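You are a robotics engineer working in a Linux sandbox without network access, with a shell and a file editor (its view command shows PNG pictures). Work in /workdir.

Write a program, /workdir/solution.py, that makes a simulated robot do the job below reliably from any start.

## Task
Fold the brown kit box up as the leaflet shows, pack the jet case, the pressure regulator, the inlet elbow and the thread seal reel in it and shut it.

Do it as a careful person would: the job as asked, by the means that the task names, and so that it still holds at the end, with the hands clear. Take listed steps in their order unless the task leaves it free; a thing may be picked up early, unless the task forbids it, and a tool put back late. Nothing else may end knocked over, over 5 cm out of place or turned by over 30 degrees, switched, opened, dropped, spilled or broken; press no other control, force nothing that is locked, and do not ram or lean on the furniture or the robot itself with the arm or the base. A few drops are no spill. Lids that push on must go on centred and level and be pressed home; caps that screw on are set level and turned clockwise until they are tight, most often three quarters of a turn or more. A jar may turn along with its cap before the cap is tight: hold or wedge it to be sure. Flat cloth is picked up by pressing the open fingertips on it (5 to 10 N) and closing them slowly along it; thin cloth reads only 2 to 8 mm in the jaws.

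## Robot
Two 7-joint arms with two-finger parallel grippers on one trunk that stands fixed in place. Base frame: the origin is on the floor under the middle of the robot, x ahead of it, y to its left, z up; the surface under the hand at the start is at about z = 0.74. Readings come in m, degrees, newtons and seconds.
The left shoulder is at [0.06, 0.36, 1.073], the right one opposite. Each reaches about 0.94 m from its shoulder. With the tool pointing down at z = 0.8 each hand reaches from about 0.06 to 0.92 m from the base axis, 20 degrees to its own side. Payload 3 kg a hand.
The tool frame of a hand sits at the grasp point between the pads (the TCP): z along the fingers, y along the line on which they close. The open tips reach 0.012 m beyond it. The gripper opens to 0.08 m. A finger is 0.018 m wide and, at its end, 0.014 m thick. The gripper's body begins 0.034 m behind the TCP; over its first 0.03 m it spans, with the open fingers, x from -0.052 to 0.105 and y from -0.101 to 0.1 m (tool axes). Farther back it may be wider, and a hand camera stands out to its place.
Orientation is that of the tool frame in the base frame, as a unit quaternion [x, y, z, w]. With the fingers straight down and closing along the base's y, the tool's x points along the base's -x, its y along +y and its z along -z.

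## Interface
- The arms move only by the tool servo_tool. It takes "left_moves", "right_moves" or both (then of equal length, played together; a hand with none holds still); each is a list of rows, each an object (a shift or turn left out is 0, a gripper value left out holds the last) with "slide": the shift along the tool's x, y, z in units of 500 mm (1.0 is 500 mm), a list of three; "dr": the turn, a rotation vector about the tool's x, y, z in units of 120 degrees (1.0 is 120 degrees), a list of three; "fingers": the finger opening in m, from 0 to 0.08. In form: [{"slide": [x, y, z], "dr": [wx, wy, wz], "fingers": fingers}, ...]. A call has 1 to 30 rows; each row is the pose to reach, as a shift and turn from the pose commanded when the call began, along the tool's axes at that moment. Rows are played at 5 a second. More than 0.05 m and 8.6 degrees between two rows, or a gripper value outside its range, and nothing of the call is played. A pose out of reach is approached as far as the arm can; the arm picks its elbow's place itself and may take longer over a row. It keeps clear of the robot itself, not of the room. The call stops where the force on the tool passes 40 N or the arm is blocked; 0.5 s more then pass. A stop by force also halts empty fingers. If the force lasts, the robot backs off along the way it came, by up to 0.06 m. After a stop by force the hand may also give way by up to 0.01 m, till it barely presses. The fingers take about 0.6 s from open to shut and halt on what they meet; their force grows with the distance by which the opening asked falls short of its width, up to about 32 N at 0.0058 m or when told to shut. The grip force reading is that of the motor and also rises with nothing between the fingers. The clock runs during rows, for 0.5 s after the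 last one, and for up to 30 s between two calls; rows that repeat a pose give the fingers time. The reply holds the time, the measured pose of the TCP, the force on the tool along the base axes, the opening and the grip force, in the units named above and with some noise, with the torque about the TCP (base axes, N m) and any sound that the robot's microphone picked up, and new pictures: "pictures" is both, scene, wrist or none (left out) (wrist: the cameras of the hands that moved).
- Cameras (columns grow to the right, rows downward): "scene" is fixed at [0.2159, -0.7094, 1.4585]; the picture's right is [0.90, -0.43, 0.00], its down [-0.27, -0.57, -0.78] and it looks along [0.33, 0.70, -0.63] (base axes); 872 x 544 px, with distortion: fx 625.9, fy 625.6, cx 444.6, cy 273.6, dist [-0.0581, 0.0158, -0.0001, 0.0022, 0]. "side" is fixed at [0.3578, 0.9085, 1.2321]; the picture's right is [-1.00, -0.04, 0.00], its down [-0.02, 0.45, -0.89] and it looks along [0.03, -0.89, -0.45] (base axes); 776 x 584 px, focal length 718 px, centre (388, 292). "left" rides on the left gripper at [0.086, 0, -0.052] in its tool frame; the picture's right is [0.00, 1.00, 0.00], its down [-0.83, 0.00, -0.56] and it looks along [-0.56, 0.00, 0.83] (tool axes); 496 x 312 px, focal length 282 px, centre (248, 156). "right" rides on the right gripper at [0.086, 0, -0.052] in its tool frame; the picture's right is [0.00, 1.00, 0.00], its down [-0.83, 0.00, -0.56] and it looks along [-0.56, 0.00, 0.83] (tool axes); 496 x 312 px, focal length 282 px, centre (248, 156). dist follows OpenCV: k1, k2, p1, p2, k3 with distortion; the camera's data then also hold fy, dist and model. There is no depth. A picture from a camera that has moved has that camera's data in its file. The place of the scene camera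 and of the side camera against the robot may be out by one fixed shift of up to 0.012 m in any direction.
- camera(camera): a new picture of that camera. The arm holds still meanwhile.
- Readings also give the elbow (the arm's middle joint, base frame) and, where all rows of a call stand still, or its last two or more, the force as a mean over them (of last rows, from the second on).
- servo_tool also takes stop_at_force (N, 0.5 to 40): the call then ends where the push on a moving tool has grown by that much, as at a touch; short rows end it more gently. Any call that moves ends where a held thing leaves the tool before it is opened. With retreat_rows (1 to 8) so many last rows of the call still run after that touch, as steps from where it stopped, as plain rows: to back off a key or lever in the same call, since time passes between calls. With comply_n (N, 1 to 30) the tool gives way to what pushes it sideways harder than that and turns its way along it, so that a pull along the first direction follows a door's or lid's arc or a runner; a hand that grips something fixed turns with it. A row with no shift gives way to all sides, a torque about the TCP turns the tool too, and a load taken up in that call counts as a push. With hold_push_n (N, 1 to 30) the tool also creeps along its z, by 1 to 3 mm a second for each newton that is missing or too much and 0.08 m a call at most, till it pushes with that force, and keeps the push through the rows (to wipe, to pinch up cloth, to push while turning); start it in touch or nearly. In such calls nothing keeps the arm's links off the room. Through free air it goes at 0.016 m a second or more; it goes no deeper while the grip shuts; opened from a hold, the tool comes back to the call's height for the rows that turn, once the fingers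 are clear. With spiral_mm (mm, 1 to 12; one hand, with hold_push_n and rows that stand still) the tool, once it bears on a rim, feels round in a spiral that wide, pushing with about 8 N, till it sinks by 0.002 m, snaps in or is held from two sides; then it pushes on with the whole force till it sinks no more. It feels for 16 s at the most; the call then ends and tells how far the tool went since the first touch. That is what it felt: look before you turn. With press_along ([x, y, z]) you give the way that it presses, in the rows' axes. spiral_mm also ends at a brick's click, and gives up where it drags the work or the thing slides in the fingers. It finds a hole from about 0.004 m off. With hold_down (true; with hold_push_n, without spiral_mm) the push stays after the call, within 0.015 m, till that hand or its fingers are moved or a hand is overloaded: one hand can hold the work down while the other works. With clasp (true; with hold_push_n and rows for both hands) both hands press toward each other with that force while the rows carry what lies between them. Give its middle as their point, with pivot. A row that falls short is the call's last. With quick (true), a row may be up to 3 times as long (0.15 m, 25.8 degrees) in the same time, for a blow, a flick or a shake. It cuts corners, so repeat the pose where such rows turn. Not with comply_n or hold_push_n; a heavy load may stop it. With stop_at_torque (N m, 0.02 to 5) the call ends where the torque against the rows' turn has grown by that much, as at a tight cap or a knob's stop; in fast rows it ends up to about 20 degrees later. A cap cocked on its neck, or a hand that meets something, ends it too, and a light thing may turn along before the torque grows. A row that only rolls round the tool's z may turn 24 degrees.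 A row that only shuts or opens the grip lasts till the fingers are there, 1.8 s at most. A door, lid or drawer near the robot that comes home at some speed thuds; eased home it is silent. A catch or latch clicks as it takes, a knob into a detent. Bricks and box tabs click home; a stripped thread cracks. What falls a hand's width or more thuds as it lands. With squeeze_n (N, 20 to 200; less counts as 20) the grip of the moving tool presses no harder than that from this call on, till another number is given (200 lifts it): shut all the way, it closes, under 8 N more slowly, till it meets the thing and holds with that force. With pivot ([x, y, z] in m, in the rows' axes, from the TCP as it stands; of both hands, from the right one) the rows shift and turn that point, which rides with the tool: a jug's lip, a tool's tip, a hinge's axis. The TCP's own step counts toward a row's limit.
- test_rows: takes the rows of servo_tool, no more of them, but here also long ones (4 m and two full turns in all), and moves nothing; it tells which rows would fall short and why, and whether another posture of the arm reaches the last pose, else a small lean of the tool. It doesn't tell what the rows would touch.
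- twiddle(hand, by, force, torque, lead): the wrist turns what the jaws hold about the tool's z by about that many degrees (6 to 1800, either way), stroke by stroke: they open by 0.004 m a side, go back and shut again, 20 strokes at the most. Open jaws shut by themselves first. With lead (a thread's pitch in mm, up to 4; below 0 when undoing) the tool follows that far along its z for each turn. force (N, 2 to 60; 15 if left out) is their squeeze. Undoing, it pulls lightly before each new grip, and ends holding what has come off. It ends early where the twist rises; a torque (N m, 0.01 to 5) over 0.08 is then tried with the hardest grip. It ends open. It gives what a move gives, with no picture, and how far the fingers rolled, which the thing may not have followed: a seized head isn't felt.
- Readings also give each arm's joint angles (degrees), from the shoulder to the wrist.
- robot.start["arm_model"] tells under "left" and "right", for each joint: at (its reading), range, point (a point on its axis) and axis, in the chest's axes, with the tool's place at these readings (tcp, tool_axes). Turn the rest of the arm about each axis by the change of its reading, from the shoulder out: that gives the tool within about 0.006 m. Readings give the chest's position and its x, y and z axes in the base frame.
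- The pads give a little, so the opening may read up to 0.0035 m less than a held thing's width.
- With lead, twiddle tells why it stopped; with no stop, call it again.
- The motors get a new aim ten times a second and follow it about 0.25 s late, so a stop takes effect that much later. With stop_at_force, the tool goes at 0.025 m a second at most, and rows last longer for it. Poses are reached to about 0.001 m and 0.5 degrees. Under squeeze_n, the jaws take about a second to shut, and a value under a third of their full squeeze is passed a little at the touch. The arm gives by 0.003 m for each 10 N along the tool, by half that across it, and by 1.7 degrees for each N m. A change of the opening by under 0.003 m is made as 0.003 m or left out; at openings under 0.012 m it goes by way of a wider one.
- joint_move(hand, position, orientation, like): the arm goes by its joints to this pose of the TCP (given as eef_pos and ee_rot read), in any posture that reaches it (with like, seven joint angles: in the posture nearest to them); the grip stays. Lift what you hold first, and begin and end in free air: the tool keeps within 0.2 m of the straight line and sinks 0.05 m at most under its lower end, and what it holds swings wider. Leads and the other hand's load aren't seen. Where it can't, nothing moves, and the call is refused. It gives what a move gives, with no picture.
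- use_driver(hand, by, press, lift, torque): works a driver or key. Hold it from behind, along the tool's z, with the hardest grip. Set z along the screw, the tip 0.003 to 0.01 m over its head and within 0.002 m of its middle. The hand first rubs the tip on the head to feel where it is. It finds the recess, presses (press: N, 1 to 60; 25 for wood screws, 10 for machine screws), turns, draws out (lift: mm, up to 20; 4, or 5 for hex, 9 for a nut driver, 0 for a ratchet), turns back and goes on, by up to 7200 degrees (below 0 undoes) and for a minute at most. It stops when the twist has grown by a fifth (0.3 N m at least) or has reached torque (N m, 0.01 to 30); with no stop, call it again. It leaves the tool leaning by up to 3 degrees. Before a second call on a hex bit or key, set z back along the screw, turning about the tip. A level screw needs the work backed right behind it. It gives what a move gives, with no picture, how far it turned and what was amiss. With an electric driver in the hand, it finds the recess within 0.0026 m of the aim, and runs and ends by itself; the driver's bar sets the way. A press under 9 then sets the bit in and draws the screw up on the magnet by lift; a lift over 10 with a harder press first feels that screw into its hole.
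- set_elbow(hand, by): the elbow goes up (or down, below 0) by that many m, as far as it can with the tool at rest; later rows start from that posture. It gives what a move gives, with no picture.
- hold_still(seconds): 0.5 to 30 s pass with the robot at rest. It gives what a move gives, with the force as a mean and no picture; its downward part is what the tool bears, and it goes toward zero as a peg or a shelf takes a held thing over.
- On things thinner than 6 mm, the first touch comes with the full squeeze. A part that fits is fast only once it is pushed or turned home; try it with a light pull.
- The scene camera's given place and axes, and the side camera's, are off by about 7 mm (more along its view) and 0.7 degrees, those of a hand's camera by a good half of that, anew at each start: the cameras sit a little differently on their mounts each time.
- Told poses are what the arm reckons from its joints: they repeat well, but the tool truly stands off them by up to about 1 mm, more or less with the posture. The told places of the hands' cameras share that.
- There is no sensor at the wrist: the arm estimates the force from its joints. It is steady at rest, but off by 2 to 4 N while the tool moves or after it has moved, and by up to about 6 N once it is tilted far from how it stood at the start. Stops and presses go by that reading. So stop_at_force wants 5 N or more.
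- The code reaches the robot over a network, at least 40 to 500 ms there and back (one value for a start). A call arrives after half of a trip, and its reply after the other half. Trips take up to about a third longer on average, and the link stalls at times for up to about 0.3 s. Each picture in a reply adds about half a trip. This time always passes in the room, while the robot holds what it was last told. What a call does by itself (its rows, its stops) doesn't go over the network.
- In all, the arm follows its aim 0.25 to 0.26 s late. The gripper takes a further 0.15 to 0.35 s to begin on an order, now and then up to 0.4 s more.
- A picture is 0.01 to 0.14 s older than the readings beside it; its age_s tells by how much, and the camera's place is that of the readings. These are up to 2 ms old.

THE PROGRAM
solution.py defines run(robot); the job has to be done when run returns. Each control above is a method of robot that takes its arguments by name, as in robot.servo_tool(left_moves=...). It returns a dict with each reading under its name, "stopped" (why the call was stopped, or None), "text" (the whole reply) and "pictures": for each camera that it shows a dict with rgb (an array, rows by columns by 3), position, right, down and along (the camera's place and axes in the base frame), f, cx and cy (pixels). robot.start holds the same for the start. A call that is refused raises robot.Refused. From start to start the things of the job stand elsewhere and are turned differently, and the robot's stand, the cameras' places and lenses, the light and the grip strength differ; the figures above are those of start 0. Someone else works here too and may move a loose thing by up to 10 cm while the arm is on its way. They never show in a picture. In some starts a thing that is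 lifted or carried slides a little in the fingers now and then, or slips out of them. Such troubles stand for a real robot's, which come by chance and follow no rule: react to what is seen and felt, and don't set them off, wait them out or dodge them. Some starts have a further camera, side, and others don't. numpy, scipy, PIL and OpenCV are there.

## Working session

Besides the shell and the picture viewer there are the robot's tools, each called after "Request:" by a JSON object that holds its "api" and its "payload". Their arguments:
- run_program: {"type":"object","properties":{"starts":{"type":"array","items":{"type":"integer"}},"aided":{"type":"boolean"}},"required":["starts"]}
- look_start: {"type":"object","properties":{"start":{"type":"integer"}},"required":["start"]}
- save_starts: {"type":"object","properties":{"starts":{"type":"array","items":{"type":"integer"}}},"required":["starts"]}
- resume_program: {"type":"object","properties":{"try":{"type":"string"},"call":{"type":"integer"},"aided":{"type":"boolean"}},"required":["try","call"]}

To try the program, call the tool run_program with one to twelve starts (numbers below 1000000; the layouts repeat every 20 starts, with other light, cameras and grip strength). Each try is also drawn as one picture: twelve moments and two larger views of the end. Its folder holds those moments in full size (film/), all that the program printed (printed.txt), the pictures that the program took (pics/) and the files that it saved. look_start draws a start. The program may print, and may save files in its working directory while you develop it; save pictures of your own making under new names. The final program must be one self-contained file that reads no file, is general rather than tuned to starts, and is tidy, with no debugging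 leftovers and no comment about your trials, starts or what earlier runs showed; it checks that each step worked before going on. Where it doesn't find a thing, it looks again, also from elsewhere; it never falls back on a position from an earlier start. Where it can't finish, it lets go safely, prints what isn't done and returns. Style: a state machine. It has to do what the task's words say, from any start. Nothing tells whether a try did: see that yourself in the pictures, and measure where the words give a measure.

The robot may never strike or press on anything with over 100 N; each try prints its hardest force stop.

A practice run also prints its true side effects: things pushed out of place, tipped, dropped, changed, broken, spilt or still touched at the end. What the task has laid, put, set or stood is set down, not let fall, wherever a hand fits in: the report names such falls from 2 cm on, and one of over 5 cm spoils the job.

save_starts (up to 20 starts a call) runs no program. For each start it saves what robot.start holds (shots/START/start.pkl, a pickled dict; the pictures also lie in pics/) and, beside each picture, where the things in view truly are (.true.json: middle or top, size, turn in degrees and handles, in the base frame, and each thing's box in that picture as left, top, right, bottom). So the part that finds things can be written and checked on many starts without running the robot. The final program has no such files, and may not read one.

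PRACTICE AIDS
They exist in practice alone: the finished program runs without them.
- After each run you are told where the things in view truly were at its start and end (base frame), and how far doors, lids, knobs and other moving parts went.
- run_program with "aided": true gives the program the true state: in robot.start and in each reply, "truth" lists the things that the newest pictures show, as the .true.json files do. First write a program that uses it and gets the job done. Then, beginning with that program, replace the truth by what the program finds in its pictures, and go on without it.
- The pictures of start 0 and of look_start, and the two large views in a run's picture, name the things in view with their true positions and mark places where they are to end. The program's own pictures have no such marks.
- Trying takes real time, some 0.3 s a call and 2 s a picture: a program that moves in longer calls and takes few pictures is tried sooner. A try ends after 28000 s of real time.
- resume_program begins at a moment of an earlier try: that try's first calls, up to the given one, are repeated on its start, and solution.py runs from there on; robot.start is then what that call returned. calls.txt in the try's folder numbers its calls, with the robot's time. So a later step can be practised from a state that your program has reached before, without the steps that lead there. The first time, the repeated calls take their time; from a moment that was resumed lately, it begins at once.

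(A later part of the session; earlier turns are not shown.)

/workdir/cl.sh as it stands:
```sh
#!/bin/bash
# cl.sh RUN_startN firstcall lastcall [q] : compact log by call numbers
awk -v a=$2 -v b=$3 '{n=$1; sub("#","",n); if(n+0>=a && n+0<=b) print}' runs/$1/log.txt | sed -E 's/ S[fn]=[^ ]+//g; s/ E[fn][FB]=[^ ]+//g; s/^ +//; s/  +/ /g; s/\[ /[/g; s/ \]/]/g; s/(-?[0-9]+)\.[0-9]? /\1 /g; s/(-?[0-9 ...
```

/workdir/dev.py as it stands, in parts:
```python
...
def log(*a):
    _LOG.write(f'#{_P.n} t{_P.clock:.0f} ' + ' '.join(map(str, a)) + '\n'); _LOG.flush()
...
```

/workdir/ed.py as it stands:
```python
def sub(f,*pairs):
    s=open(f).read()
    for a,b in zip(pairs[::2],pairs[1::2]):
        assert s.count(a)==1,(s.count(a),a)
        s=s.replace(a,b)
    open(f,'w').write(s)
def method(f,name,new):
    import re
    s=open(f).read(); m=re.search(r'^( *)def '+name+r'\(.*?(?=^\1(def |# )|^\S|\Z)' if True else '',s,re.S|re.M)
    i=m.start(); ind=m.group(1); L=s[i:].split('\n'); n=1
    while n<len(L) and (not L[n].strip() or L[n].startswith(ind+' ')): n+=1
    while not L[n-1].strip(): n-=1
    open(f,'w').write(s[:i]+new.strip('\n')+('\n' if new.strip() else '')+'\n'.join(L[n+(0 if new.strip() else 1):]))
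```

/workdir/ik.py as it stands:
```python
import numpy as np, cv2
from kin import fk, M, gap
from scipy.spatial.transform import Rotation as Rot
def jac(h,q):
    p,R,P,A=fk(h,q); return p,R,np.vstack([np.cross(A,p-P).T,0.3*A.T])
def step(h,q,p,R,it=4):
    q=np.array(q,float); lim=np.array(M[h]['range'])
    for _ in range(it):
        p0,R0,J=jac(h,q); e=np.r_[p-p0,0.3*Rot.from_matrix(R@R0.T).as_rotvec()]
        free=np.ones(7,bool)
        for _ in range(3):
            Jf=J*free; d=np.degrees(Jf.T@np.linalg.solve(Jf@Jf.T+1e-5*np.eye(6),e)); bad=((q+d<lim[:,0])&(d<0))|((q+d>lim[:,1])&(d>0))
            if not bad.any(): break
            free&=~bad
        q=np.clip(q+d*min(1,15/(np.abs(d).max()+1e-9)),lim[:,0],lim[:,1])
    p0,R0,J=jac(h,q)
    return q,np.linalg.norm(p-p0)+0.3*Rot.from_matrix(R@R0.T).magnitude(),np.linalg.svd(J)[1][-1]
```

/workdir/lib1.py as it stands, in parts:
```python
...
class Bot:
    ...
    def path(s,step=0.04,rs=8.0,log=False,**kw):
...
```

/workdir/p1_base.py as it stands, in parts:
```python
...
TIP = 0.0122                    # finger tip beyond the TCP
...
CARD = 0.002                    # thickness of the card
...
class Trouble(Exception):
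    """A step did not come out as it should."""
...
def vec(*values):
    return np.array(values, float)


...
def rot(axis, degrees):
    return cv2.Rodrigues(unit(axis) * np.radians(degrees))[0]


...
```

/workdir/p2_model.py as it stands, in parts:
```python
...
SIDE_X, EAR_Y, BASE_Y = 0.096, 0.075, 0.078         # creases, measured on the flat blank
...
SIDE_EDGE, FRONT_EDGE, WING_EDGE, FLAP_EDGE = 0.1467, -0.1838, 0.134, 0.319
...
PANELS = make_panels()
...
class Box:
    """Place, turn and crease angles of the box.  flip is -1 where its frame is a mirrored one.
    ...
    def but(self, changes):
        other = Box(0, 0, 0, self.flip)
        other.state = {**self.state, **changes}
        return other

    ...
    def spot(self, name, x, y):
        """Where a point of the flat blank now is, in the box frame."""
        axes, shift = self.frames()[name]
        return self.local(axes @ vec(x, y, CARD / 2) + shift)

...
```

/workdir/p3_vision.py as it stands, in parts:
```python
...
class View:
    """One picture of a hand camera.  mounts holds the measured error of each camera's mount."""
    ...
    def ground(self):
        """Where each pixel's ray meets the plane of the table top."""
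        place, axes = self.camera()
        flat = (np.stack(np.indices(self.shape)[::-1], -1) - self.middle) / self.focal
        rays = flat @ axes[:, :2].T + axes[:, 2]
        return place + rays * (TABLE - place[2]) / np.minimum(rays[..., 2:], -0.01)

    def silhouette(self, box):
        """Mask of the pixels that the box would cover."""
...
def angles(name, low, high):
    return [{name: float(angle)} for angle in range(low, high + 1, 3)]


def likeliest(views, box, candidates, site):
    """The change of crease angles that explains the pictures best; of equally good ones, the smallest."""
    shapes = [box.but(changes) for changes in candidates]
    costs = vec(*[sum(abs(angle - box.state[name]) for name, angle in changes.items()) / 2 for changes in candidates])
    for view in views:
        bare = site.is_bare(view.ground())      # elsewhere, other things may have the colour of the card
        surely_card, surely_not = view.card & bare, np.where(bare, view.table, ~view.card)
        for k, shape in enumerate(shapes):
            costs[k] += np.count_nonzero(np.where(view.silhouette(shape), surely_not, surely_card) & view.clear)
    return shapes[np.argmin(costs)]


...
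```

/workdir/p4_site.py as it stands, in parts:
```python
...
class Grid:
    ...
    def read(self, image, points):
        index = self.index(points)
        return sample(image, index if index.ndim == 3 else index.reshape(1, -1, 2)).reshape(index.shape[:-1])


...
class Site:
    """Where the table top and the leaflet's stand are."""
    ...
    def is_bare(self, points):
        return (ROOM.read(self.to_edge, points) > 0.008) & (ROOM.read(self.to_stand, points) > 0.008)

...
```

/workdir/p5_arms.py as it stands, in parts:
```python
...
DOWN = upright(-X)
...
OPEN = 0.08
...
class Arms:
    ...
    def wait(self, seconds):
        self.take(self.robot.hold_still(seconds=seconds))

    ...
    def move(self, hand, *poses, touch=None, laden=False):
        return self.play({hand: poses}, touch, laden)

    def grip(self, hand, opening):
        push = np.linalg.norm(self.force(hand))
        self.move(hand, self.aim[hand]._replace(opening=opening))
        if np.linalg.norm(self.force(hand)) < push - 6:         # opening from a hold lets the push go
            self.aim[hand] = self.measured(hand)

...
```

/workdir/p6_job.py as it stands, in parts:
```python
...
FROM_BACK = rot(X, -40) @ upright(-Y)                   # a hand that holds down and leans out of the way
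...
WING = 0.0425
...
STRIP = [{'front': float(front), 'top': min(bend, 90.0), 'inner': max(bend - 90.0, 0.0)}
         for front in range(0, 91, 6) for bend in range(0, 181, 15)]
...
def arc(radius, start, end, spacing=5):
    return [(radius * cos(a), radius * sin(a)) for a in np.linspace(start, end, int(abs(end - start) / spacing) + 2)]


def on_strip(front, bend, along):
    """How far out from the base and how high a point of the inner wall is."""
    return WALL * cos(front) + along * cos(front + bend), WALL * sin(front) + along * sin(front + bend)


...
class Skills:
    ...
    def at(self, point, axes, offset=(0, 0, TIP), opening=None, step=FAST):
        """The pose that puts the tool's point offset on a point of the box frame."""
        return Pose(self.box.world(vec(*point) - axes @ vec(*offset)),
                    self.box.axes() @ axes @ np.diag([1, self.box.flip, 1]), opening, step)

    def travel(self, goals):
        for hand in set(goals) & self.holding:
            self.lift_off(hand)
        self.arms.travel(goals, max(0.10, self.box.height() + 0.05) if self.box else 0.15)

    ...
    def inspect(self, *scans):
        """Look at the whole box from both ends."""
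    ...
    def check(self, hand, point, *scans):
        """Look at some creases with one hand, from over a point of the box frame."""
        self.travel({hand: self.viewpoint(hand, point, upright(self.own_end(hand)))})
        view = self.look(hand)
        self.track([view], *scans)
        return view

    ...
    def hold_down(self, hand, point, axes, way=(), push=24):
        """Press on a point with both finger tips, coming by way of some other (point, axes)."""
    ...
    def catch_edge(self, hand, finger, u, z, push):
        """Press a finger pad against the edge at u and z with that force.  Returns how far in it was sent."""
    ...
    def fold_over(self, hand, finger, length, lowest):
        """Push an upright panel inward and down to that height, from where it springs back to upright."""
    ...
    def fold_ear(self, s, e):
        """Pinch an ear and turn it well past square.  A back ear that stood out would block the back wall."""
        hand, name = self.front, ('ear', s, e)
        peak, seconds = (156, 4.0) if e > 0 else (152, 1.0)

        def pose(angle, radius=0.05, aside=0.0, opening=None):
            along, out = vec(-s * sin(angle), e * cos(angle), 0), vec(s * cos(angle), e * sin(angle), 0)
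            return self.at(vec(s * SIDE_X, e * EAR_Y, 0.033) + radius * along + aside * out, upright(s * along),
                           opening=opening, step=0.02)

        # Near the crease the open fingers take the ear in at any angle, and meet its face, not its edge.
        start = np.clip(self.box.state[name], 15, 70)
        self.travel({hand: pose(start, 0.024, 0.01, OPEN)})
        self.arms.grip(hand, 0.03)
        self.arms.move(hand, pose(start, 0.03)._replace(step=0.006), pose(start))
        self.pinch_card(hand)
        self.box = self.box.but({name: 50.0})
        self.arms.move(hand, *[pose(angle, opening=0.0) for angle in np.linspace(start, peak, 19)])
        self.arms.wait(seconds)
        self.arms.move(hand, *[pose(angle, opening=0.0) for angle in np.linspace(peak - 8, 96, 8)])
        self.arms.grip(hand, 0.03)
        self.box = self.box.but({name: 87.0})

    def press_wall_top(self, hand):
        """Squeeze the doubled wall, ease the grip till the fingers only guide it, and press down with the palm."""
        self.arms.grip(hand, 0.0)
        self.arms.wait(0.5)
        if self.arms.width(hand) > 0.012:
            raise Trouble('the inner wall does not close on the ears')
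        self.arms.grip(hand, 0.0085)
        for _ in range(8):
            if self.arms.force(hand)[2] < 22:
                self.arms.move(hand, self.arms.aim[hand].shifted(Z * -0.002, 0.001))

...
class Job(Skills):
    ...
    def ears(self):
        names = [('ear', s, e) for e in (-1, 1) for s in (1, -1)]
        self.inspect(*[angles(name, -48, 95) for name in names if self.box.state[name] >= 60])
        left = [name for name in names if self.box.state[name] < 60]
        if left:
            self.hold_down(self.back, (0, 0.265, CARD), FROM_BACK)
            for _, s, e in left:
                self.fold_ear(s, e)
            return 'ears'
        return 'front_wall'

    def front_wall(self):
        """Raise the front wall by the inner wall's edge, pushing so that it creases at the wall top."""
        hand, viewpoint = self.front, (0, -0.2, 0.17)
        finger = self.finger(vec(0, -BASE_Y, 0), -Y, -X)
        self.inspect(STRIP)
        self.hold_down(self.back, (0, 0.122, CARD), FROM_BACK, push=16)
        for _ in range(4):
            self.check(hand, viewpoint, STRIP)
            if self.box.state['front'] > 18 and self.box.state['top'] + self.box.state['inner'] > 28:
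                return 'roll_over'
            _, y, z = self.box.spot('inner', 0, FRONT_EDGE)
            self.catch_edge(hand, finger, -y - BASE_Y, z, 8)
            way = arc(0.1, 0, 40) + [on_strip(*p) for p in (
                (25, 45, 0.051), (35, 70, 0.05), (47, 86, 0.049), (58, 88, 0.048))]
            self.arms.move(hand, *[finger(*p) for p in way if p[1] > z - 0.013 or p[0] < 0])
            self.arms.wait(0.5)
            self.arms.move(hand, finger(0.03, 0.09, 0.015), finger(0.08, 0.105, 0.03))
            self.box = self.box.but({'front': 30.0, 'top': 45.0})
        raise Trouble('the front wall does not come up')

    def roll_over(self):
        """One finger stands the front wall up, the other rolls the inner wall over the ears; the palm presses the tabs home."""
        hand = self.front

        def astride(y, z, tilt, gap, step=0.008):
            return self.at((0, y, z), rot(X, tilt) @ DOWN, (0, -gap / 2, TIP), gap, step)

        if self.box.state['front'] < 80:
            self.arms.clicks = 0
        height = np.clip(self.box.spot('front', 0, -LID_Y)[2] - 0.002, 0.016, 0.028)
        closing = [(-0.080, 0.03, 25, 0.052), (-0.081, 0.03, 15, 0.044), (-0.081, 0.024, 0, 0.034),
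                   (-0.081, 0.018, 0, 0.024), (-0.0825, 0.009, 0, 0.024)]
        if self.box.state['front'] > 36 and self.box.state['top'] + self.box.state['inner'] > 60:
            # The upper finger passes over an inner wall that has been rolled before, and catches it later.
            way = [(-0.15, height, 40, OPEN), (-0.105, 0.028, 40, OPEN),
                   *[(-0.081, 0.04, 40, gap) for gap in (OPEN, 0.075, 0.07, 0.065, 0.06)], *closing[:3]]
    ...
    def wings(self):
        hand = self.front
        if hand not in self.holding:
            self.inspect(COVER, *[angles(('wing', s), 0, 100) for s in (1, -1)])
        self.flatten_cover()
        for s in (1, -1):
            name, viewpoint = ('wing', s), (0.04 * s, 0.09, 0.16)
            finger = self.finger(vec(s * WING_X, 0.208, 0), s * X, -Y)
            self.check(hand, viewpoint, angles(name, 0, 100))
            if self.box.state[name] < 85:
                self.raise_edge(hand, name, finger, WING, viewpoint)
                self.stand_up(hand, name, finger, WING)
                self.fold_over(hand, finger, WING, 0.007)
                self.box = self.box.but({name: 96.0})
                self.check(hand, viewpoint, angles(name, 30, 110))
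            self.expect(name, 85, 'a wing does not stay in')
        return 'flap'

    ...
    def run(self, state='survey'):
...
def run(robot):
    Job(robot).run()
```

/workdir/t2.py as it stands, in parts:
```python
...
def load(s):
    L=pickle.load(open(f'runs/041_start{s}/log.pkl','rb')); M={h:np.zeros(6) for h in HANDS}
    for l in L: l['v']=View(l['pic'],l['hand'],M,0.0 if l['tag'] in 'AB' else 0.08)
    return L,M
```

```bash
cd /workdir; for r in 076_start39 076_start41; do n=$(grep -E "TROUBLE" runs/$r/log.txt | head -1 | sed -E 's/#([0-9]+).*/\1/'); echo $r; awk -v a=$((n-24)) -v b=$n '{n=$1; sub("#","",n); if(n+0>=a && n+0<=b) print}' runs/$r/log.txt | sed -E 's/ q\[[^]]*\]//; s/^ +//; s/  +/ /g; s/ t[0-9]+ / /' | cut -c1-130; done; r=076_start27;  n=$(grep -E "TROUBLE" runs/$r/log.txt | head -1 | sed -E 's/#([0-9]+).*/\1/'); N=34 W=130 ./cl.sh $r $((n-8)) $((n+28))
```

```text
076_start39
#44 s r [ 19.9 -125.3 45.7] F[-1. 0.6 0.5] w79.6
#45 s r [ 20.2 -125.1 17.5] F[-5.4 5.2 16.3] w79.6
#46 s r [ 20.2 -125.1 17.4] F[-8.1 7. 24.4] w79.6
#47 s r [ 20.3 -125.2 17.3] F[-9.6 8.2 30. ] w79.6
#48 s l [ 0.1 200.2 172.4] F[-0. -1.6 0.4] w0.0
#49 fit n126 sh0.000 (0.506,-0.205,35.5) err(0.2,0.7,-0.5) tilt0
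#50 s l [-114.5 -17.9 26.3] F[-0.6 -0.5 0.4] w80.0
#51 s l [-110.7 -18.1 13.9] F[-0.3 -0.5 1.4] w80.0
#52 s l [-105.7 -17.7 13.9] F[-5.5 -1.6 1.5] w80.0
#53 s l [-104.1 -17.3 13.9] F[-9.3 1.4 2.6] w80.0 B[0.509, -0.204, 0.741]35.0
#54 s l [-103.1 -17.4 14. ] F[-11. 0.7 2.6] w80.0
#55 s l [-102.6 -17.3 14.3] F[-12.5 0.7 2.5] w80.0
#56 s l [-102.2 -17.1 14.2] F[-13.3 0.8 2.6] w80.0
#57 s l [-114.1 -17.6 69.5] F[-1.5 0.5 0.1] w80.0 B[0.512, -0.203, 0.741]35.0 LS=4
#58 s l [ 0.8 199.6 172.4] F[-0.6 -1.8 0. ] w0.0
#59 fit n114 sh0.000 (0.511,-0.203,34.4) err(-0.5,-0.4,-0.6) tilt0 Sn=60/4
#60 s l [-98.5 -17.4 41.8] F[-0.9 -1.6 0.4] w80.0
#61 s l [-56.2 -17.8 53.8] F[-0. -0.7 -0.2] w80.0
#62 s l [-21.8 -17.9 31.9] F[-0.4 0.1 0.1] w80.0
#63 s l [-17.2 -18.1 27. ] F[-0.1 0.7 0.4] w80.0
#65 s l [-80.8 -17.2 84.5] F[-0.3 -0.3 0.2] w80.0
#66 s l [ 1. 199.1 173. ] F[-0.6 -1. 0.1] w0.0
#67 s l [ -0.3 199.7 171.4] F[-0.9 -0.8 0.4] w0.0
#68 fit n112 sh0.000 (0.512,-0.203,34.5) err(-0.5,0.8,-0.5) tilt0 Sn=64/4 EnF=-4/0 EnB=-4
#68 TROUBLE near_side a side does not stay up ['near_side', 'fold_side', 'expect']
076_start41
#45 s r [ 19.4 -125.8 45.2] F[ 0.5 -0.7 0.4] w80.0
#46 s r [ 19.3 -125.5 16.3] F[-3.8 0.1 12.5] w80.0
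#47 s r [ 19.4 -125.6 16.1] F[-7.5 1.2 24.7] w80.0
#48 s r [ 19.4 -125.6 16. ] F[-9.4 1.9 31.1] w80.0
#49 s l [ -0.9 199.5 172.6] F[ 0.8 -0.5 0. ] w0.0
#50 fit n124 sh0.000 (0.456,-0.108,24.5) err(-0.6,0.7,-0.5) tilt0
#51 s l [-114.5 -18.1 26.4] F[-0.3 -1. -0.4] w80.0
#52 s l [-110. -18.3 14.2] F[ 0.3 -0.9 0.5] w80.0
#53 s l [-105. -17.5 14.1] F[-5.7 -0. -0.5] w80.0
#54 s l [-103.8 -17.5 14. ] F[-7.9 0.5 0.1] w80.0 B[0.46, -0.108, 0.741]24.0
#55 s l [-102.1 -17.1 13.7] F[-10.1 0.8 0.5] w80.0
#56 s l [-101.3 -17.4 13.8] F[-12.2 3.1 1.9] w80.0
#57 s l [-113.6 -17.7 70.8] F[ 0.6 -1.9 0.7] w80.0 B[0.463, -0.107, 0.741]24.0 LS=2
#58 s l [ 0.1 200. 171.2] F[-0. 0.9 0.4] w0.0
#59 fit n115 sh0.000 (0.462,-0.107,23.6) err(-0.6,-0.1,-0.4) tilt0 Sn=62/2
#60 s l [-96.3 -18.6 43.9] F[0.9 0.3 0.4] w80.0
#61 s l [-98.2 -16.4 42.5] F[-0. 0.2 0.2] w80.0
#62 s l [-56.7 -16.7 53.3] F[ 0.4 -0.9 0.3] w80.0
#63 s l [-22.7 -16.5 31.9] F[0.4 0.5 0. ] w80.0
#64 s l [-19. -16.7 27.2] F[0.7 0. 0. ] w80.0
#66 s l [-82.9 -16.1 84.3] F[ 0.3 -0.8 1.1] w80.0
#67 s l [ -1.2 200.1 173.3] F[0. 0.3 1.4] w0.0
#68 s l [ -0. 200.7 171.5] F[-0.2 0.1 1.5] w0.0
#69 fit n107 sh0.000 (0.462,-0.107,23.6) err(-0.8,-0.1,-0.4) tilt0 Sn=67/2
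#69 TROUBLE near_side a side does not stay up ['near_side', 'fold_side', 'expect']
#376 fit n385 sh0.000 (0.490,0.063,-0.5) err(-0.1,1.9,0.5) tilt0 front=87/89 top=88/89 inner=91/90 back=9 flap=51/56 Wf=99/99 Wn=1
#376 STATE pack
#377 s l [-14 -358 298] F[0 0 -0] w0
#378 s l [-12 -357 299] F[0 0 -0] w0
#379 s r [-168 416 97] F[-0 -0 -0] w79
#380 parts case(0.310,-0.385,76)err[0 1]0
#381 s r [-173 440 40] F[-0 1 -0] w60
#382 s r [-176 448 20] F[-0 0 -0] w60
#383 s r [-175 449 20] F[-0 -0 -0] w0
#383 TROUBLE pack the jet case is not between the fingers ['pack', 'pick']
#384 s l [-12 -357 299] F[1 1 0] w79
#385 s r [-175 449 20] F[0 0 -0] w79
#386 s r [-6 482 300] F[0 1 -2] w79
#387 s l [8 -236 429] F[-2 -1 -1] w0
#387 s r [12 362 430] F[-0 0 -1] w0
#390 s l [28 -236 410] F[-1 -1 1] w0
#390 s r [32 361 410] F[-0 0 -2] w0
#391 s r [33 363 409] F[-0 0 -2] w0
#393 fit n753 sh0.000 (0.492,0.065,-0.8) err(1.7,3.5,0.2) tilt0 front=86/89 top=88/89 inner=91/90 back=10 flap=48/56 Wf=100/99 Wn=
#393 STATE pack
#394 s l [-15 -354 299] F[1 -0 -0] w0
#395 s r [-166 418 96] F[0 0 0] w79
#396 s r [-167 417 97] F[-0 0 -0] w79
#397 parts
#397 parts
#398 s l [6 -234 430] F[-0 -1 -0] w0
#398 s r [14 364 429] F[-0 -0 -1] w0
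#399 s r [13 364 430] F[0 -0 -1] w0
#402 s l [25 -235 409] F[-1 -0 1] w0
#402 s r [33 364 410] F[0 -0 -2] w0
#404 parts reel(0.550,0.405,0)err[2 3]0 elbow(0.434,0.404,182)err[0 1]2 regulator(0.567,-0.366,104)err[-0 2]-1 case(0.319,-0.438,8
#405 s l [-15 -354 300] F[0 0 -0] w0
#405 s r [-5 485 299] F[-0 0 -1] w0
#406 s r [-167 522 103] F[-0 -1 -0] w79
```

```bash
cd /workdir; cat > tmp/lk.py <<'E'
import sys,pickle,glob,zlib,base64,re,collections
from multiprocessing import Pool
exec(''.join(open(f).read()+'\n' for f in('p1_base.py','p2_model.py','p3_vision.py','p4_site.py','p5_arms.py','p6_job.py')))
cv2.setNumThreads(1)
def tname(k, flip):
    if isinstance(k, str): return {'front': 'front wall', 'top': 'wall top', 'inner': 'inner wall', 'back': 'back wall', 'lid': 'lid', 'flap': 'lid flap'}.get(k)
    side = 'right' if k[1] * flip > 0 else 'left'
    return side + {'side': ' side', 'wing': ' lid wing'}.get(k[0], (' front ear' if k[-1] < 0 else ' back ear'))
def costs(views,box,cands,site):
    shapes=[box.but(c) for c in cands]; C=np.zeros((len(cands),3)); C[:,0]=[sum(abs(a-box.state[n]) for n,a in c.items())/2 for c in cands]
    for view in views:
        bare=site.is_bare(view.ground()); sn=np.where(bare,view.table,~view.card)
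        for k,s in enumerate(shapes):
            m=view.silhouette(s)
            C[k,1]+=np.count_nonzero(np.where(m,sn,view.card&bare)&view.clear); C[k,2]+=np.count_nonzero((m==0)&view.card&~bare&view.clear)
    return C
def one(run):
    out=[]
    sf=sorted(glob.glob(run+'/state_*.b64'),key=lambda x:int(x.split('state_')[1].split('_')[0]))
    S=pickle.loads(zlib.decompress(base64.b64decode(open(sf[-1]).read()))); site=Site.__new__(Site); site.__dict__.update(S['site'])
    marks=[(int(x.split('state_')[1].split('_')[0]),x.split('state_')[1].split('_',1)[1][:-4]) for x in sf]
    L=open(run+'/log.txt').read().split('\n')
    for f in glob.glob(run+'/fit_*.pkl'):
        n=int(f.split('fit_')[1][:-4]); st=[m[1] for m in marks if m[0]<n][-1]
        if st not in ('near_side','far_side','wings','ears'): continue
        d=pickle.load(open(f,'rb')); V=[View(p,h,d['mounts'],o) for p,h,o in d['views']]; fl=d['before'][1]
        if len(V)>2: continue
        now={}
        for l in L:
            m=re.match(r' +#(\d+) ',l)
            if m and int(m[1])<=n:
                for k,v in re.findall(r' ([A-Z]+)=(-?\d+)',l): now[k]=float(v)
        tr={k:now.get(''.join(w[0] for w in tname(k,fl).split()).upper(),0.0) for k in PANELS if k!='base'}
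        box=Box(0,0,0,fl).but(d['after']).but({k:v for k,v in tr.items() if not isinstance(k,str)})
        names={'near_side':[('side',-1)],'far_side':[('side',1)],'wings':[('wing',1),('wing',-1)],'ears':[('ear',s,e) for s in(1,-1) for e in(1,-1)]}[st]
        for name in names:
            c=angles(name,-48 if st=='ears' else 0,100); C=costs(V,box,c,site)
            out.append((run[5:],n,name,tr[name],[c[np.argmin(C[:,0]+C[:,1]+w*C[:,2])][name] for w in (0,0.15,0.3,0.5,1)]))
    return out
if __name__=='__main__':
    R=sum(Pool(8).map(one,sum([glob.glob(f'runs/{r}_*') for r in sys.argv[1:]],[])),[])
    for kind in ('side','wing','ear'):
        E=np.array([np.abs(np.array(r[4])-r[3]) for r in R if r[2][0]==kind]); print(kind,len(E),'>10:',(E>10).sum(0),'>25:',(E>25).sum(0))
    pickle.dump(R,open('tmp/lk.pkl','wb'))
    k=0
    for r in R:
        if abs(r[4][2]-r[3])>14 and k<25: print(r); k+=1
E
nproc; time python3 tmp/lk.py 072 076
```

```text
2
side 189 >10: [21  3  0  0  0] >25: [14  0  0  0  0]
wing 292 >10: [0 0 0 1 9] >25: [0 0 0 0 4]
ear 188 >10: [4 0 0 0 0] >25: [4 0 0 0 0]
real	0m31.270s
user	0m57.930s
sys	0m2.922s
```

```bash
cd /workdir; cat > tmp/e.py <<'E'
from ed import *
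sub('p3_vision.py','''        bare = site.is_bare(view.ground())      # elsewhere, other things may have the colour of the card
        surely_card, surely_not = view.card & bare, np.where(bare, view.table, ~view.card)
        for k, shape in enumerate(shapes):
            costs[k] += np.count_nonzero(np.where(view.silhouette(shape), surely_not, surely_card) & view.clear)
''','''        bare = site.is_bare(view.ground())      # elsewhere, other things may have the colour of the card
        for_card, against_card = view.card * np.where(bare, 1.0, 0.3), np.where(bare, view.table, ~view.card)
        for k, shape in enumerate(shapes):
            costs[k] += np.where(view.silhouette(shape), against_card, for_card)[view.clear].sum()
''')
sub('p6_job.py','''        """Pinch an ear and turn it well past square.  A back ear that stood out would block the back wall."""
        hand, name = self.front, ('ear', s, e)
        peak, seconds = (156, 4.0) if e > 0 else (152, 1.0)
''','''        """Pinch an ear and turn it well past square.  An ear that stood out would block its wall."""
        hand, name = self.front, ('ear', s, e)
''','''np.linspace(start, peak, 19)])
        self.arms.wait(seconds)
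        self.arms.move(hand, *[pose(angle, opening=0.0) for angle in np.linspace(peak - 8, 96, 8)])
        self.arms.grip(hand, 0.03)
        self.box = self.box.but({name: 87.0})
''','''np.linspace(start, 156, 19)])
        self.arms.wait(4.0)
        self.arms.move(hand, *[pose(angle, opening=0.0) for angle in np.linspace(148, 96, 8)])
        self.arms.grip(hand, 0.03)
        self.box = self.box.but({name: 90.0})
''',
'''    def press_wall_top(self, hand):''','''    def astride(self, y, z, tilt, gap, step=0.008):
        """The pose astride the front wall that puts the inner edge of the outer finger tip at y and z."""
        return self.at((0, y, z), rot(X, tilt) @ DOWN, (0, -gap / 2, TIP), gap, step)

    def crease_strip(self):
        """Lift the inner wall's edge on a finger pad, pushing so that the strip creases at the wall top."""
        hand, finger = self.front, self.finger(vec(0, -BASE_Y, 0), -Y, -X)
        _, y, z = self.box.spot('inner', 0, FRONT_EDGE)
        self.catch_edge(hand, finger, -y - BASE_Y, z, 8)
        way = arc(0.1, 0, 40) + [on_strip(*p) for p in ((25, 45, 0.051), (35, 70, 0.05), (47, 86, 0.049), (58, 88, 0.048))]
        self.arms.move(hand, *[finger(*p) for p in way if p[1] > z - 0.013 or p[0] < 0])
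        self.arms.wait(0.5)
        self.arms.move(hand, finger(0.03, 0.09, 0.015), finger(0.08, 0.105, 0.03))

    def lever_strip(self, bend):
        """Raise a front wall that has stayed down by a finger under the creased inner wall."""
        way = [on_strip(front, bend, 0.034) for front in np.linspace(max(self.box.state['front'], 2), 66, 10)]
        self.travel({self.front: self.astride(-0.21, way[0][1], 40, OPEN, 0.03)})
        self.arms.move(self.front, *[self.astride(-BASE_Y - u, z, 40, OPEN) for u, z in way])
        self.arms.wait(0.5)
        self.arms.move(self.front, self.astride(-0.2, 0.09, 40, OPEN, 0.02))

    def press_wall_top(self, hand):''',
'''        hand = self.front

        def astride(y, z, tilt, gap, step=0.008):
            return self.at((0, y, z), rot(X, tilt) @ DOWN, (0, -gap / 2, TIP), gap, step)

''','''        hand, astride = self.front, self.astride
''',
"self.fold_over(hand, finger, WING, 0.007)","self.fold_over(hand, finger, WING, 0.008)")
method('p6_job.py','front_wall','''
    def front_wall(self):
        """Crease the front wall and the wall top far enough for the fingers to get astride them."""
        self.inspect(STRIP)
        self.hold_down(self.back, (0, 0.122, CARD), FROM_BACK, push=16)
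        for _ in range(4):
            self.check(self.front, (0, -0.2, 0.17), STRIP)
            bend = self.box.state['top'] + self.box.state['inner']
            if bend < 28:
                self.crease_strip()
            elif self.box.state['front'] < 18:
                self.lever_strip(min(bend, 60))
            else:
                return 'roll_over'
            self.box = self.box.but({'front': 25.0, 'top': 45.0, 'inner': 0.0})
        raise Trouble('the front wall does not come up')
''')
E
python3 -c "import sys; sys.path.insert(0,'.'); exec(open('tmp/e.py').read())" && python3 build.py max=5 && python3 mock.py 12 | tail -2 | cut -c1-100; python3 build.py resume=076_start32:201 from=front_wall stop=back_wall max=1
```

```text
#0 t0 STATE survey;#6 t4 STATE calibrate;#18 t15 STATE clear;#29 t32 STATE clear;#39 t45 STATE clear
time 780.5999999999993 pics 68
201 front_wall
```

Request:
{"api": "resume_program", "payload": {"try": "076_start32", "call": 201, "aided": true}}

```text
start 32: the program ran to its end; ended at 581 s after 75 calls; force stops 0; side effects: kit box back is still touched; picture: runs/077_start32/film.png
truly, at the start (base frame, m): brown kit box middle [0.515, -0.04, 0.741], turned 21.0 degrees; jet case middle [0.528, -0.348, 0.75], turned -160.0 degrees; brown kit box inside top [0.514, -0.038, 0.742], turned 21.0 degrees; pressure regulator middle [0.638, -0.358, 0.751], turned 165.0 degrees; inlet elbow middle [0.447, 0.483, 0.75], turned -104.0 degrees; thread seal reel middle [0.704, 0.37, 0.749], turned -82.0 degrees; brown kit box right lid wing middle [0.547, 0.192, 0.741], turned to 0.0 degrees (shut 90.0, open 0.0); brown kit box right back ear middle [0.592, 0.099, 0.741], turned to 0.0 degrees (shut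 90.0, open 0.0); brown kit box lid middle [0.444, 0.15, 0.741], turned to -0.0 degrees (shut 90.0, open 0.0); brown kit box lid flap middle [0.41, 0.239, 0.741], turned to 0.0 degrees (shut 90.0, open 0.0); brown kit box back wall middle [0.478, 0.057, 0.741], turned to -0.0 degrees (shut 90.0, open 0.0); brown kit box inner wall middle [0.571, -0.189, 0.741], turned to -0.0 degrees (shut 90.0, open 0.0); brown kit box wall top middle [0.561, -0.163, 0.741], turned to -0.0 degrees (shut 90.0, open 0.0); brown kit box front wall middle [0.551, -0.137, 0.741], turned to -0.0 degrees (shut 90.0, open 0.0); brown kit box right side middle [0.629, 0.003, 0.741], turned to 0.0 degrees (shut 90.0, open 0.0); brown kit box left front ear middle [0.438, -0.18, 0.741], turned to -0.0 degrees (shut 90.0, open 0.0)
truly, at the end (base frame, m): brown kit box middle [0.538, -0.06, 0.741], turned 1.0 degrees; jet case middle [0.522, -0.402, 0.75], turned 180.0 degrees; brown kit box inside top [0.538, -0.058, 0.742], turned 1.0 degrees; pressure regulator middle [0.637, -0.402, 0.751], turned 179.0 degrees; inlet elbow middle [0.447, 0.483, 0.75], turned -104.0 degrees; thread seal reel middle [0.704, 0.37, 0.749], turned -82.0 degrees; brown kit box back wall middle [0.537, 0.044, 0.741], turned to -0.1 degrees (shut 90.0, open 0.0); brown kit box lid middle [0.535, 0.143, 0.742], turned to 0.4 degrees (shut 90.0, open 0.0); brown kit box left back ear middle [0.468, 0.014, 0.767], turned to 90.1 degrees (shut 90.0, open 0.0); brown kit box right back ear middle [0.606, 0.017, 0.767], turned to 90.1 degrees (shut 90.0, open 0.0); brown kit box inner wall middle [0.54, -0.199, 0.776], turned to 0.5 degrees (shut 90.0, open 0.0); brown kit box wall top middle [0.54, -0.189, 0.75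], turned to 61.2 degrees (shut 90.0, open 0.0); brown kit box left lid wing middle [0.423, 0.144, 0.742], turned to 0.2 degrees (shut 90.0, open 0.0); brown kit box right lid wing middle [0.647, 0.148, 0.742], turned to 0.2 degrees (shut 90.0, open 0.0); brown kit box front wall middle [0.54, -0.163, 0.744], turned to 7.2 degrees (shut 90.0, open 0.0); brown kit box left front ear middle [0.472, -0.139, 0.767], turned to 83.5 degrees (shut 90.0, open 0.0)
truly, parts that move: brown kit box right lid wing turns from 90 (shut) to 0 (open) degrees: 0 at the start, 0 to 0.2 on the way, 0.2 at the end; brown kit box right back ear turns from 90 (shut) to 0 (open) degrees: 0 at the start, -57.4 to 155.6 on the way, 90.1 at the end; brown kit box lid turns from 90 (shut) to 0 (open) degrees: -0 at the start, -0.1 to 0.6 on the way, 0.4 at the end; brown kit box lid flap turns from 90 (shut) to 0 (open) degrees: 0 at the start, 0 to 0.3 on the way, 0.2 at the end; brown kit box back wall turns from 90 (shut) to 0 (open) degrees: -0 at the start, -0.8 to 3.4 on the way, -0.1 at the end; brown kit box inner wall turns from 90 (shut) to 0 (open) degrees: -0 at the start, -0.9 to 8.5 on the way, 0.5 at the end; brown kit box wall top turns from 90 (shut) to 0 (open) degrees: -0 at the start, -0 to 105.6 on the way, 61.2 at the end; brown kit box front wall turns from 90 (shut) to 0 (open) degrees: -0 at the start, -0.2 to 21.4 on the way, 7.2 at the end
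the front wall: the front wall does not come up
stopped by harness ['front_wall', 'front_wall']
```

```bash
cd /workdir; sed -E 's/ q\[[^]]*\]//; s/^ +//; s/  +/ /g; s/ t[0-9]+ / /; s/ S[fn]=[^ ]+//g' runs/077_start32/log.txt | cut -c1-140 | sed -n '10,48p'
```

```text
#209 s l [ 0.3 122.8 17.6] F[-8.6 0.4 15.6] w79.1
#210 s r [ 0.1 -199.9 181.7] F[-0.9 -0.3 0.4] w0.0
#211 fit n160 sh0.000 (0.538,-0.062,0.9) err(0.1,-2.2,-0.1) tilt0 front=10 top=32 inner=3/-1 EfF=86 EfB=87/90 EnF=86 EnB=86/90
#212 s r [ -0.3 -186.9 66.6] F[1.7 0.1 1.1] w80.0
#213 s r [ 0.1 -69.6 113.6] F[-0. -0.6 1.5] w80.0 IW=8 WT=86 FW=20
#215 s r [ -0.2 -176.6 124.7] F[1. 1. 0.5] w80.0 IW=0 WT=45 FW=7
#216 s r [ -0.3 -199.3 181.4] F[-0.8 -0.3 -0.1] w0.0
#217 fit n261 sh0.000 (0.538,-0.062,1.0) err(0.2,-1.9,0.0) tilt0 top=58 EfF=86 EfB=87/90 EnF=86 EnB=86/90
#218 s r [ -0.7 -186.7 65.6] F[ 1.1 -0.2 1. ] w79.8
#219 s r [ 0. -58. 108.7] F[ 1.9 -2.3 1.7] w80.0 B[0.538, -0.06, 0.744]1.0 BW=2 IW=8 FW=21 WT=100
#221 s r [ -0.7 -177. 125.1] F[2.5 0.6 1. ] w79.8 B[0.538, -0.06, 0.741]1.0 BW=-0 IW=1 WT=54 FW=8
#222 s r [ -0.1 -199.9 181.4] F[-0.2 0.3 0.8] w0.0
#223 fit n174 sh0.000 (0.538,-0.063,0.8) err(0.3,-2.6,-0.2) tilt0 front=10 top=86 inner=86/1 EfF=86 EfB=87/90 EnF=86 EnB=86/90
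#224 s r [ -0.4 -187.2 75.6] F[ 1.3 -0.7 2. ] w80.0
#225 s r [ -0. -55.9 107.7] F[ 1.5 -2.5 2.5] w80.0 B[0.538, -0.06, 0.745]1.0 BW=3 IW=8 FW=20 WT=104
#227 s r [ -0.3 -176.6 124.4] F[2.4 0.1 1.2] w80.0 B[0.538, -0.06, 0.741]1.0 BW=-0 IW=1 WT=58 FW=8
#228 s r [ -0.3 -199.7 181.7] F[-1.3 0.3 0.1] w0.0
#229 fit n182 sh0.000 (0.538,-0.062,0.8) err(0.3,-2.4,-0.2) tilt0 front=10 top=86 inner=86/1 EfF=86 EfB=87/90 EnF=85 EnB=86/90
#230 s r [ -0.4 -187.1 75.8] F[ 1.5 -0.8 1.3] w80.0
#231 s r [ 0.2 -55.9 108. ] F[ 1.7 -2.5 1.3] w80.0 B[0.538, -0.06, 0.744]1.0 IW=7 FW=19 WT=104
#233 s r [ -0.4 -176.7 124.3] F[1.4 0.7 1. ] w80.0 B[0.538, -0.06, 0.741]1.0 IW=1 WT=59 FW=8
#233 TROUBLE front_wall the front wall does not come up ['front_wall']
#234 s r [ -0.2 -176.9 124.7] F[1.3 0.5 0.9] w80.0
#235 s r [ -63.8 -356.3 299.2] F[0.4 0.1 0.7] w80.0
#236 s l [ -0.5 126.2 17.6] F[-6.6 -0. 15.3] w79.4
#237 s l [ -2.1 126.3 25.2] F[-6.1 -1.6 -3. ] w79.4
#238 s l [-51.2 483.5 299.4] F[-4. -0.6 -2.4] w79.4
#239 s l [-33. 363.4 429.1] F[-3. 0.9 -0.9] w0.0
#239 s r [ -41.2 -236. 429.1] F[-0.9 -0.4 0.8] w0.0
#240 s r [ -41.6 -237.8 430.2] F[-0.6 -0.3 0.2] w0.0
#243 s l [-12.7 363. 410.1] F[-1.8 -0.5 0.2] w0.0
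#243 s r [ -22.3 -237.7 410.6] F[-1. -0.6 0.7] w0.0
#245 fit n990 sh0.000 (0.537,-0.059,0.6) err(-1.4,0.3,-0.4) tilt0 front=17/8 top=44/59 EfF=86/84 EfB=88 EnF=85/84 EnB=86
#245 STATE front_wall
#246 s l [-20.2 280.3 172. ] F[-2.7 0.6 -1.7] w0.0
#246 s r [ -20.4 -159.3 172.7] F[-0.2 -0.9 0.1] w0.0
#248 fit n425 sh0.000 (0.537,-0.059,0.9) err(-0.8,0.2,-0.1) tilt0 front=4/8 top=62/59 inner=2/1 EfF=86/84 EfB=88 EnF=85/84 EnB=86
#249 s l [ -4.7 164.3 125.5] F[-3.3 0.6 -2. ] w80.0
#250 s l [ 0.5 123.3 45.2] F[-4.7 -3. -1.8] w80.0
```

```bash
cd /workdir; cat > tmp/e.py <<'E'
from ed import *
sub('p6_job.py','''        for _ in range(4):
            self.check(self.front, (0, -0.2, 0.17), STRIP)''','''        for _ in range(4):
            self.check(self.front, (0, -0.2, 0.17), STRIP)''')
E
python3 build.py max=5
```

```text
(no output)
```

Request:
{"api": "run_program", "payload": {"starts": [32,45,46,47,48,49,50,53,54,55,56,57], "aided": true}}

```text
start 32: the program ran to its end; ended at 947 s after 470 calls; force stops 0; side effects: none; picture: runs/078_start32/film.png
truly, at the start (base frame, m): brown kit box middle [0.515, -0.04, 0.741], turned 21.0 degrees; jet case middle [0.528, -0.348, 0.75], turned -160.0 degrees; brown kit box inside top [0.514, -0.038, 0.742], turned 21.0 degrees; pressure regulator middle [0.638, -0.358, 0.751], turned 165.0 degrees; inlet elbow middle [0.447, 0.483, 0.75], turned -104.0 degrees; thread seal reel middle [0.704, 0.37, 0.749], turned -82.0 degrees; brown kit box right lid wing middle [0.547, 0.192, 0.741], turned to 0.0 degrees (shut 90.0, open 0.0); brown kit box right back ear middle [0.592, 0.099, 0.741], turned to 0.0 degrees (shut 90.0, open 0.0); brown kit box lid middle [0.444, 0.15, 0.741],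 turned to -0.0 degrees (shut 90.0, open 0.0); brown kit box lid flap middle [0.41, 0.239, 0.741], turned to 0.0 degrees (shut 90.0, open 0.0); brown kit box back wall middle [0.478, 0.057, 0.741], turned to -0.0 degrees (shut 90.0, open 0.0); brown kit box inner wall middle [0.571, -0.189, 0.741], turned to -0.0 degrees (shut 90.0, open 0.0); brown kit box wall top middle [0.561, -0.163, 0.741], turned to -0.0 degrees (shut 90.0, open 0.0); brown kit box front wall middle [0.551, -0.137, 0.741], turned to -0.0 degrees (shut 90.0, open 0.0); brown kit box right side middle [0.629, 0.003, 0.741], turned to 0.0 degrees (shut 90.0, open 0.0); brown kit box left front ear middle [0.438, -0.18, 0.741], turned to -0.0 degrees (shut 90.0, open 0.0)
truly, at the end (base frame, m): brown kit box middle [0.542, -0.06, 0.741], turned 1.0 degrees; jet case middle [0.496, -0.079, 0.752], turned -180.0 degrees; brown kit box inside top [0.542, -0.058, 0.742], turned 1.0 degrees; pressure regulator middle [0.586, -0.08, 0.753], turned -180.0 degrees; inlet elbow middle [0.502, -0.024, 0.753], turned -174.0 degrees; thread seal reel middle [0.579, -0.021, 0.751], turned -142.0 degrees; brown kit box wall top middle [0.543, -0.135, 0.792], turned to 90.0 degrees (shut 90.0, open 0.0); brown kit box left front ear middle [0.476, -0.136, 0.767], turned to 89.6 degrees (shut 90.0, open 0.0); brown kit box front wall middle [0.543, -0.138, 0.767], turned to 89.4 degrees (shut 90.0, open 0.0); brown kit box inner wall middle [0.543, -0.132, 0.767], turned to 89.1 degrees (shut 90.0, open 0.0); brown kit box lid flap middle [0.543, -0.128, 0.77], turned to 87.3 degrees (shut 90.0, open 0.0); brown kit box right front ear middle [0.61, -0.134, 0.766], turned to 89.6 degrees (shut 90.0, open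 0.0); brown kit box lid middle [0.542, -0.053, 0.792], turned to 92.4 degrees (shut 90.0, open 0.0)
truly, parts that move: brown kit box right lid wing turns from 90 (shut) to 0 (open) degrees: 0 at the start, 0 to 168.2 on the way, 96 at the end; brown kit box right back ear turns from 90 (shut) to 0 (open) degrees: 0 at the start, -53.3 to 155.5 on the way, 89.5 at the end; brown kit box lid turns from 90 (shut) to 0 (open) degrees: -0 at the start, -4.4 to 92.4 on the way, 92.4 at the end; brown kit box lid flap turns from 90 (shut) to 0 (open) degrees: 0 at the start, -0.2 to 108.7 on the way, 87.3 at the end; brown kit box back wall turns from 90 (shut) to 0 (open) degrees: -0 at the start, -0.5 to 90.5 on the way, 87.7 at the end; brown kit box inner wall turns from 90 (shut) to 0 (open) degrees: -0 at the start, -0 to 108.9 on the way, 89.1 at the end; brown kit box wall top turns from 90 (shut) to 0 (open) degrees: -0 at the start, -0 to 98.2 on the way, 90 at the end; brown kit box front wall turns from 90 (shut) to 0 (open) degrees: -0 at the start, -0.2 to 90 on the way, 89.4 at the end
The box is folded, packed and shut.

start 45: the program ran to its end; ended at 1002 s after 562 calls; force stops 0; side effects: none; picture: runs/078_start45/film.png
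truly, at the start (base frame, m): brown kit box middle [0.448, -0.161, 0.741], turned -17.0 degrees; jet case middle [0.675, -0.449, 0.75], turned 84.0 degrees; brown kit box inside top [0.448, -0.16, 0.742], turned -17.0 degrees; pressure regulator middle [0.484, -0.418, 0.751], turned 88.0 degrees; inlet elbow middle [0.373, 0.216, 0.75], turned -85.0 degrees; thread seal reel middle [0.536, 0.203, 0.749], turned -136.0 degrees; brown kit box inner wall middle [0.401, -0.314, 0.741], turned to -0.0 degrees (shut 90.0, open 0.0); brown kit box right front ear middle [0.533, -0.297, 0.741], turned to -0.0 degrees (shut 90.0, open 0.0); brown kit box wall top middle [0.409, -0.287, 0.741], turned to -0.0 degrees (shut 90.0, open 0.0); brown kit box front wall middle [0.418, -0.26, 0.741], turned to -0.0 degrees (shut 90.0, open 0.0); brown kit box lid flap middle [0.534, 0.123, 0.741], turned to 0.0 degrees (shut 90.0, open 0.0); brown kit box right lid wing middle [0.615, 0.003, 0.741], turned to 0.0 degrees (shut 90.0, open 0.0); brown kit box lid middle [0.507, 0.032, 0.741], turned to 0.0 degrees (shut 90.0, open 0.0); brown kit box right side middle [0.564, -0.197, 0.741], turned to 0.0 degrees (shut 90.0, open 0.0); brown kit box left front ear middle [0.301, -0.226, 0.741], turned to -0.0 degrees (shut 90.0, open 0.0); brown kit box right back ear middle [0.594, -0.098, 0.741], turned to 0.0 degrees (shut 90.0, open 0.0)
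truly, at the end (base frame, m): brown kit box middle [0.494, -0.065, 0.741], turned 1.0 degrees; jet case middle [0.452, -0.09, 0.752], turned -1.0 degrees; brown kit box inside top [0.494, -0.063, 0.742], turned 1.0 degrees; pressure regulator middle [0.539, -0.086, 0.753], turned 1.0 degrees; inlet elbow middle [0.453, -0.03, 0.753], turned -176.0 degrees; thread seal reel middle [0.529, -0.027, 0.751], turned -165.0 degrees; brown kit box wall top middle [0.495, -0.14, 0.792], turned to 87.7 degrees (shut 90.0, open 0.0); brown kit box front wall middle [0.495, -0.143, 0.767], turned to 89.4 degrees (shut 90.0, open 0.0); brown kit box inner wall middle [0.495, -0.137, 0.767], turned to 91.4 degrees (shut 90.0, open 0.0); brown kit box lid flap middle [0.495, -0.133, 0.771], turned to 87.5 degrees (shut 90.0, open 0.0); brown kit box left front ear middle [0.428, -0.141, 0.767], turned to 89.6 degrees (shut 90.0, open 0.0); brown kit box right front ear middle [0.562, -0.139, 0.767], turned to 89.6 degrees (shut 90.0, open 0.0); brown kit box lid middle [0.494, -0.058, 0.792], turned to 92.2 degrees (shut 90.0, open 0.0)
truly, parts that move: brown kit box inner wall turns from 90 (shut) to 0 (open) degrees: -0 at the start, -0 to 109.9 on the way, 91.4 at the end; brown kit box right front ear turns from 90 (shut) to 0 (open) degrees: -0 at the start, -64.4 to 156 on the way, 89.6 at the end; brown kit box wall top turns from 90 (shut) to 0 (open) degrees: -0 at the start, -0 to 98 on the way, 87.7 at the end; brown kit box front wall turns from 90 (shut) to 0 (open) degrees: -0 at the start, -0.2 to 90 on the way, 89.4 at the end; brown kit box lid flap turns from 90 (shut) to 0 (open) degrees: 0 at the start, -0.2 to 104.4 on the way, 87.5 at the end; brown kit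 box right lid wing turns from 90 (shut) to 0 (open) degrees: 0 at the start, 0 to 170 on the way, 95.4 at the end; brown kit box lid turns from 90 (shut) to 0 (open) degrees: 0 at the start, -4.5 to 92.2 on the way, 92.2 at the end; brown kit box right side turns from 90 (shut) to 0 (open) degrees: 0 at the start, 0 to 161.5 on the way, 89.1 at the end
locking the front wall: the tabs have not clicked home
packing: the jet case is not between the fingers
The box is folded, packed and shut.

start 46: the program ran to its end; ended at 992 s after 555 calls; force stops 0; side effects: none; picture: runs/078_start46/film.png
truly, at the start (base frame, m): brown kit box middle [0.509, -0.047, 0.741], turned 8.0 degrees; jet case middle [0.464, -0.305, 0.75], turned 32.0 degrees; brown kit box inside top [0.508, -0.046, 0.742], turned 8.0 degrees; pressure regulator middle [0.327, -0.369, 0.751], turned 8.0 degrees; inlet elbow middle [0.418, 0.354, 0.75], turned -140.0 degrees; thread seal reel middle [0.323, 0.28, 0.749], turned -104.0 degrees; brown kit box inner wall middle [0.53, -0.205, 0.741], turned to -0.0 degrees (shut 90.0, open 0.0); brown kit box wall top middle [0.526, -0.178, 0.741], turned to -0.0 degrees (shut 90.0, open 0.0); brown kit box front wall middle [0.523, -0.15, 0.741], turned to -0.0 degrees (shut 90.0, open 0.0); brown kit box left front ear middle [0.403, -0.167, 0.741], turned to -0.0 degrees (shut 90.0, open 0.0); brown kit box right front ear middle [0.643, -0.134, 0.741], turned to -0.0 degrees (shut 90.0, open 0.0); leaflet middle [0.779, 0.141, 0.873], turned -79.0 degrees; brown kit box left side middle [0.388, -0.064, 0.741], turned to 0.0 degrees (shut 90.0, open 0.0); brown kit box right side middle [0.629, -0.031, 0.741],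 turned to 0.0 degrees (shut 90.0, open 0.0); brown kit box right lid wing middle [0.591, 0.172, 0.741], turned to 0.0 degrees (shut 90.0, open 0.0); brown kit box right back ear middle [0.615, 0.071, 0.741], turned to 0.0 degrees (shut 90.0, open 0.0)
truly, at the end (base frame, m): brown kit box middle [0.452, -0.055, 0.741], turned 1.0 degrees; jet case middle [0.408, -0.076, 0.752], turned 2.0 degrees; brown kit box inside top [0.452, -0.053, 0.742], turned 1.0 degrees; pressure regulator middle [0.497, -0.075, 0.753], turned 1.0 degrees; inlet elbow middle [0.411, -0.018, 0.753], turned -178.0 degrees; thread seal reel middle [0.487, -0.017, 0.751], turned -132.0 degrees; brown kit box wall top middle [0.454, -0.13, 0.792], turned to 89.2 degrees (shut 90.0, open 0.0); brown kit box front wall middle [0.454, -0.133, 0.767], turned to 89.4 degrees (shut 90.0, open 0.0); brown kit box right front ear middle [0.521, -0.129, 0.767], turned to 89.6 degrees (shut 90.0, open 0.0); brown kit box inner wall middle [0.454, -0.127, 0.767], turned to 90.0 degrees (shut 90.0, open 0.0); brown kit box lid flap middle [0.453, -0.123, 0.768], turned to 87.2 degrees (shut 90.0, open 0.0); brown kit box left front ear middle [0.386, -0.131, 0.767], turned to 89.6 degrees (shut 90.0, open 0.0); brown kit box lid middle [0.452, -0.049, 0.79], turned to 92.7 degrees (shut 90.0, open 0.0)
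truly, parts that move: brown kit box inner wall turns from 90 (shut) to 0 (open) degrees: -0 at the start, -0 to 110 on the way, 90 at the end; brown kit box wall top turns from 90 (shut) to 0 (open) degrees: -0 at the start, -0 to 98.1 on the way, 89.2 at the end; brown kit box front wall turns from 90 (shut) to 0 (open) degrees: -0 at the start, -0.2 to 90.2 on the way, 89.4 at the end; brown kit box left front ear turns from 90 (shut) to 0 (open) degrees: -0 at the start, -59.6 to 156.4 on the way, 89.6 at the end; brown kit box right front ear turns from 90 (shut) to 0 (open) degrees: -0 at the start, -53 to 155.9 on the way, 89.6 at the end; brown kit box left side turns from 90 (shut) to 0 (open) degrees: 0 at the start, 0 to 160 on the way, 89.3 at the end; brown kit box right side turns from 90 (shut) to 0 (open) degrees: 0 at the start, 0 to 158 on the way, 89.2 at the end; brown kit box right lid wing turns from 90 (shut) to 0 (open) degrees: 0 at the start, 0 to 172 on the way, 97.8 at the end
making room: stopped in row 1 (right hand): the held thing left the tool; the commanded pose is now the measured one
making room: stopped in row 5 (right hand): the held thing left the tool; the commanded pose is now the measured one
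packing: stopped in row 6 (right hand): the held thing left the tool; the commanded pose is now the measured one
The box is folded, packed and shut.

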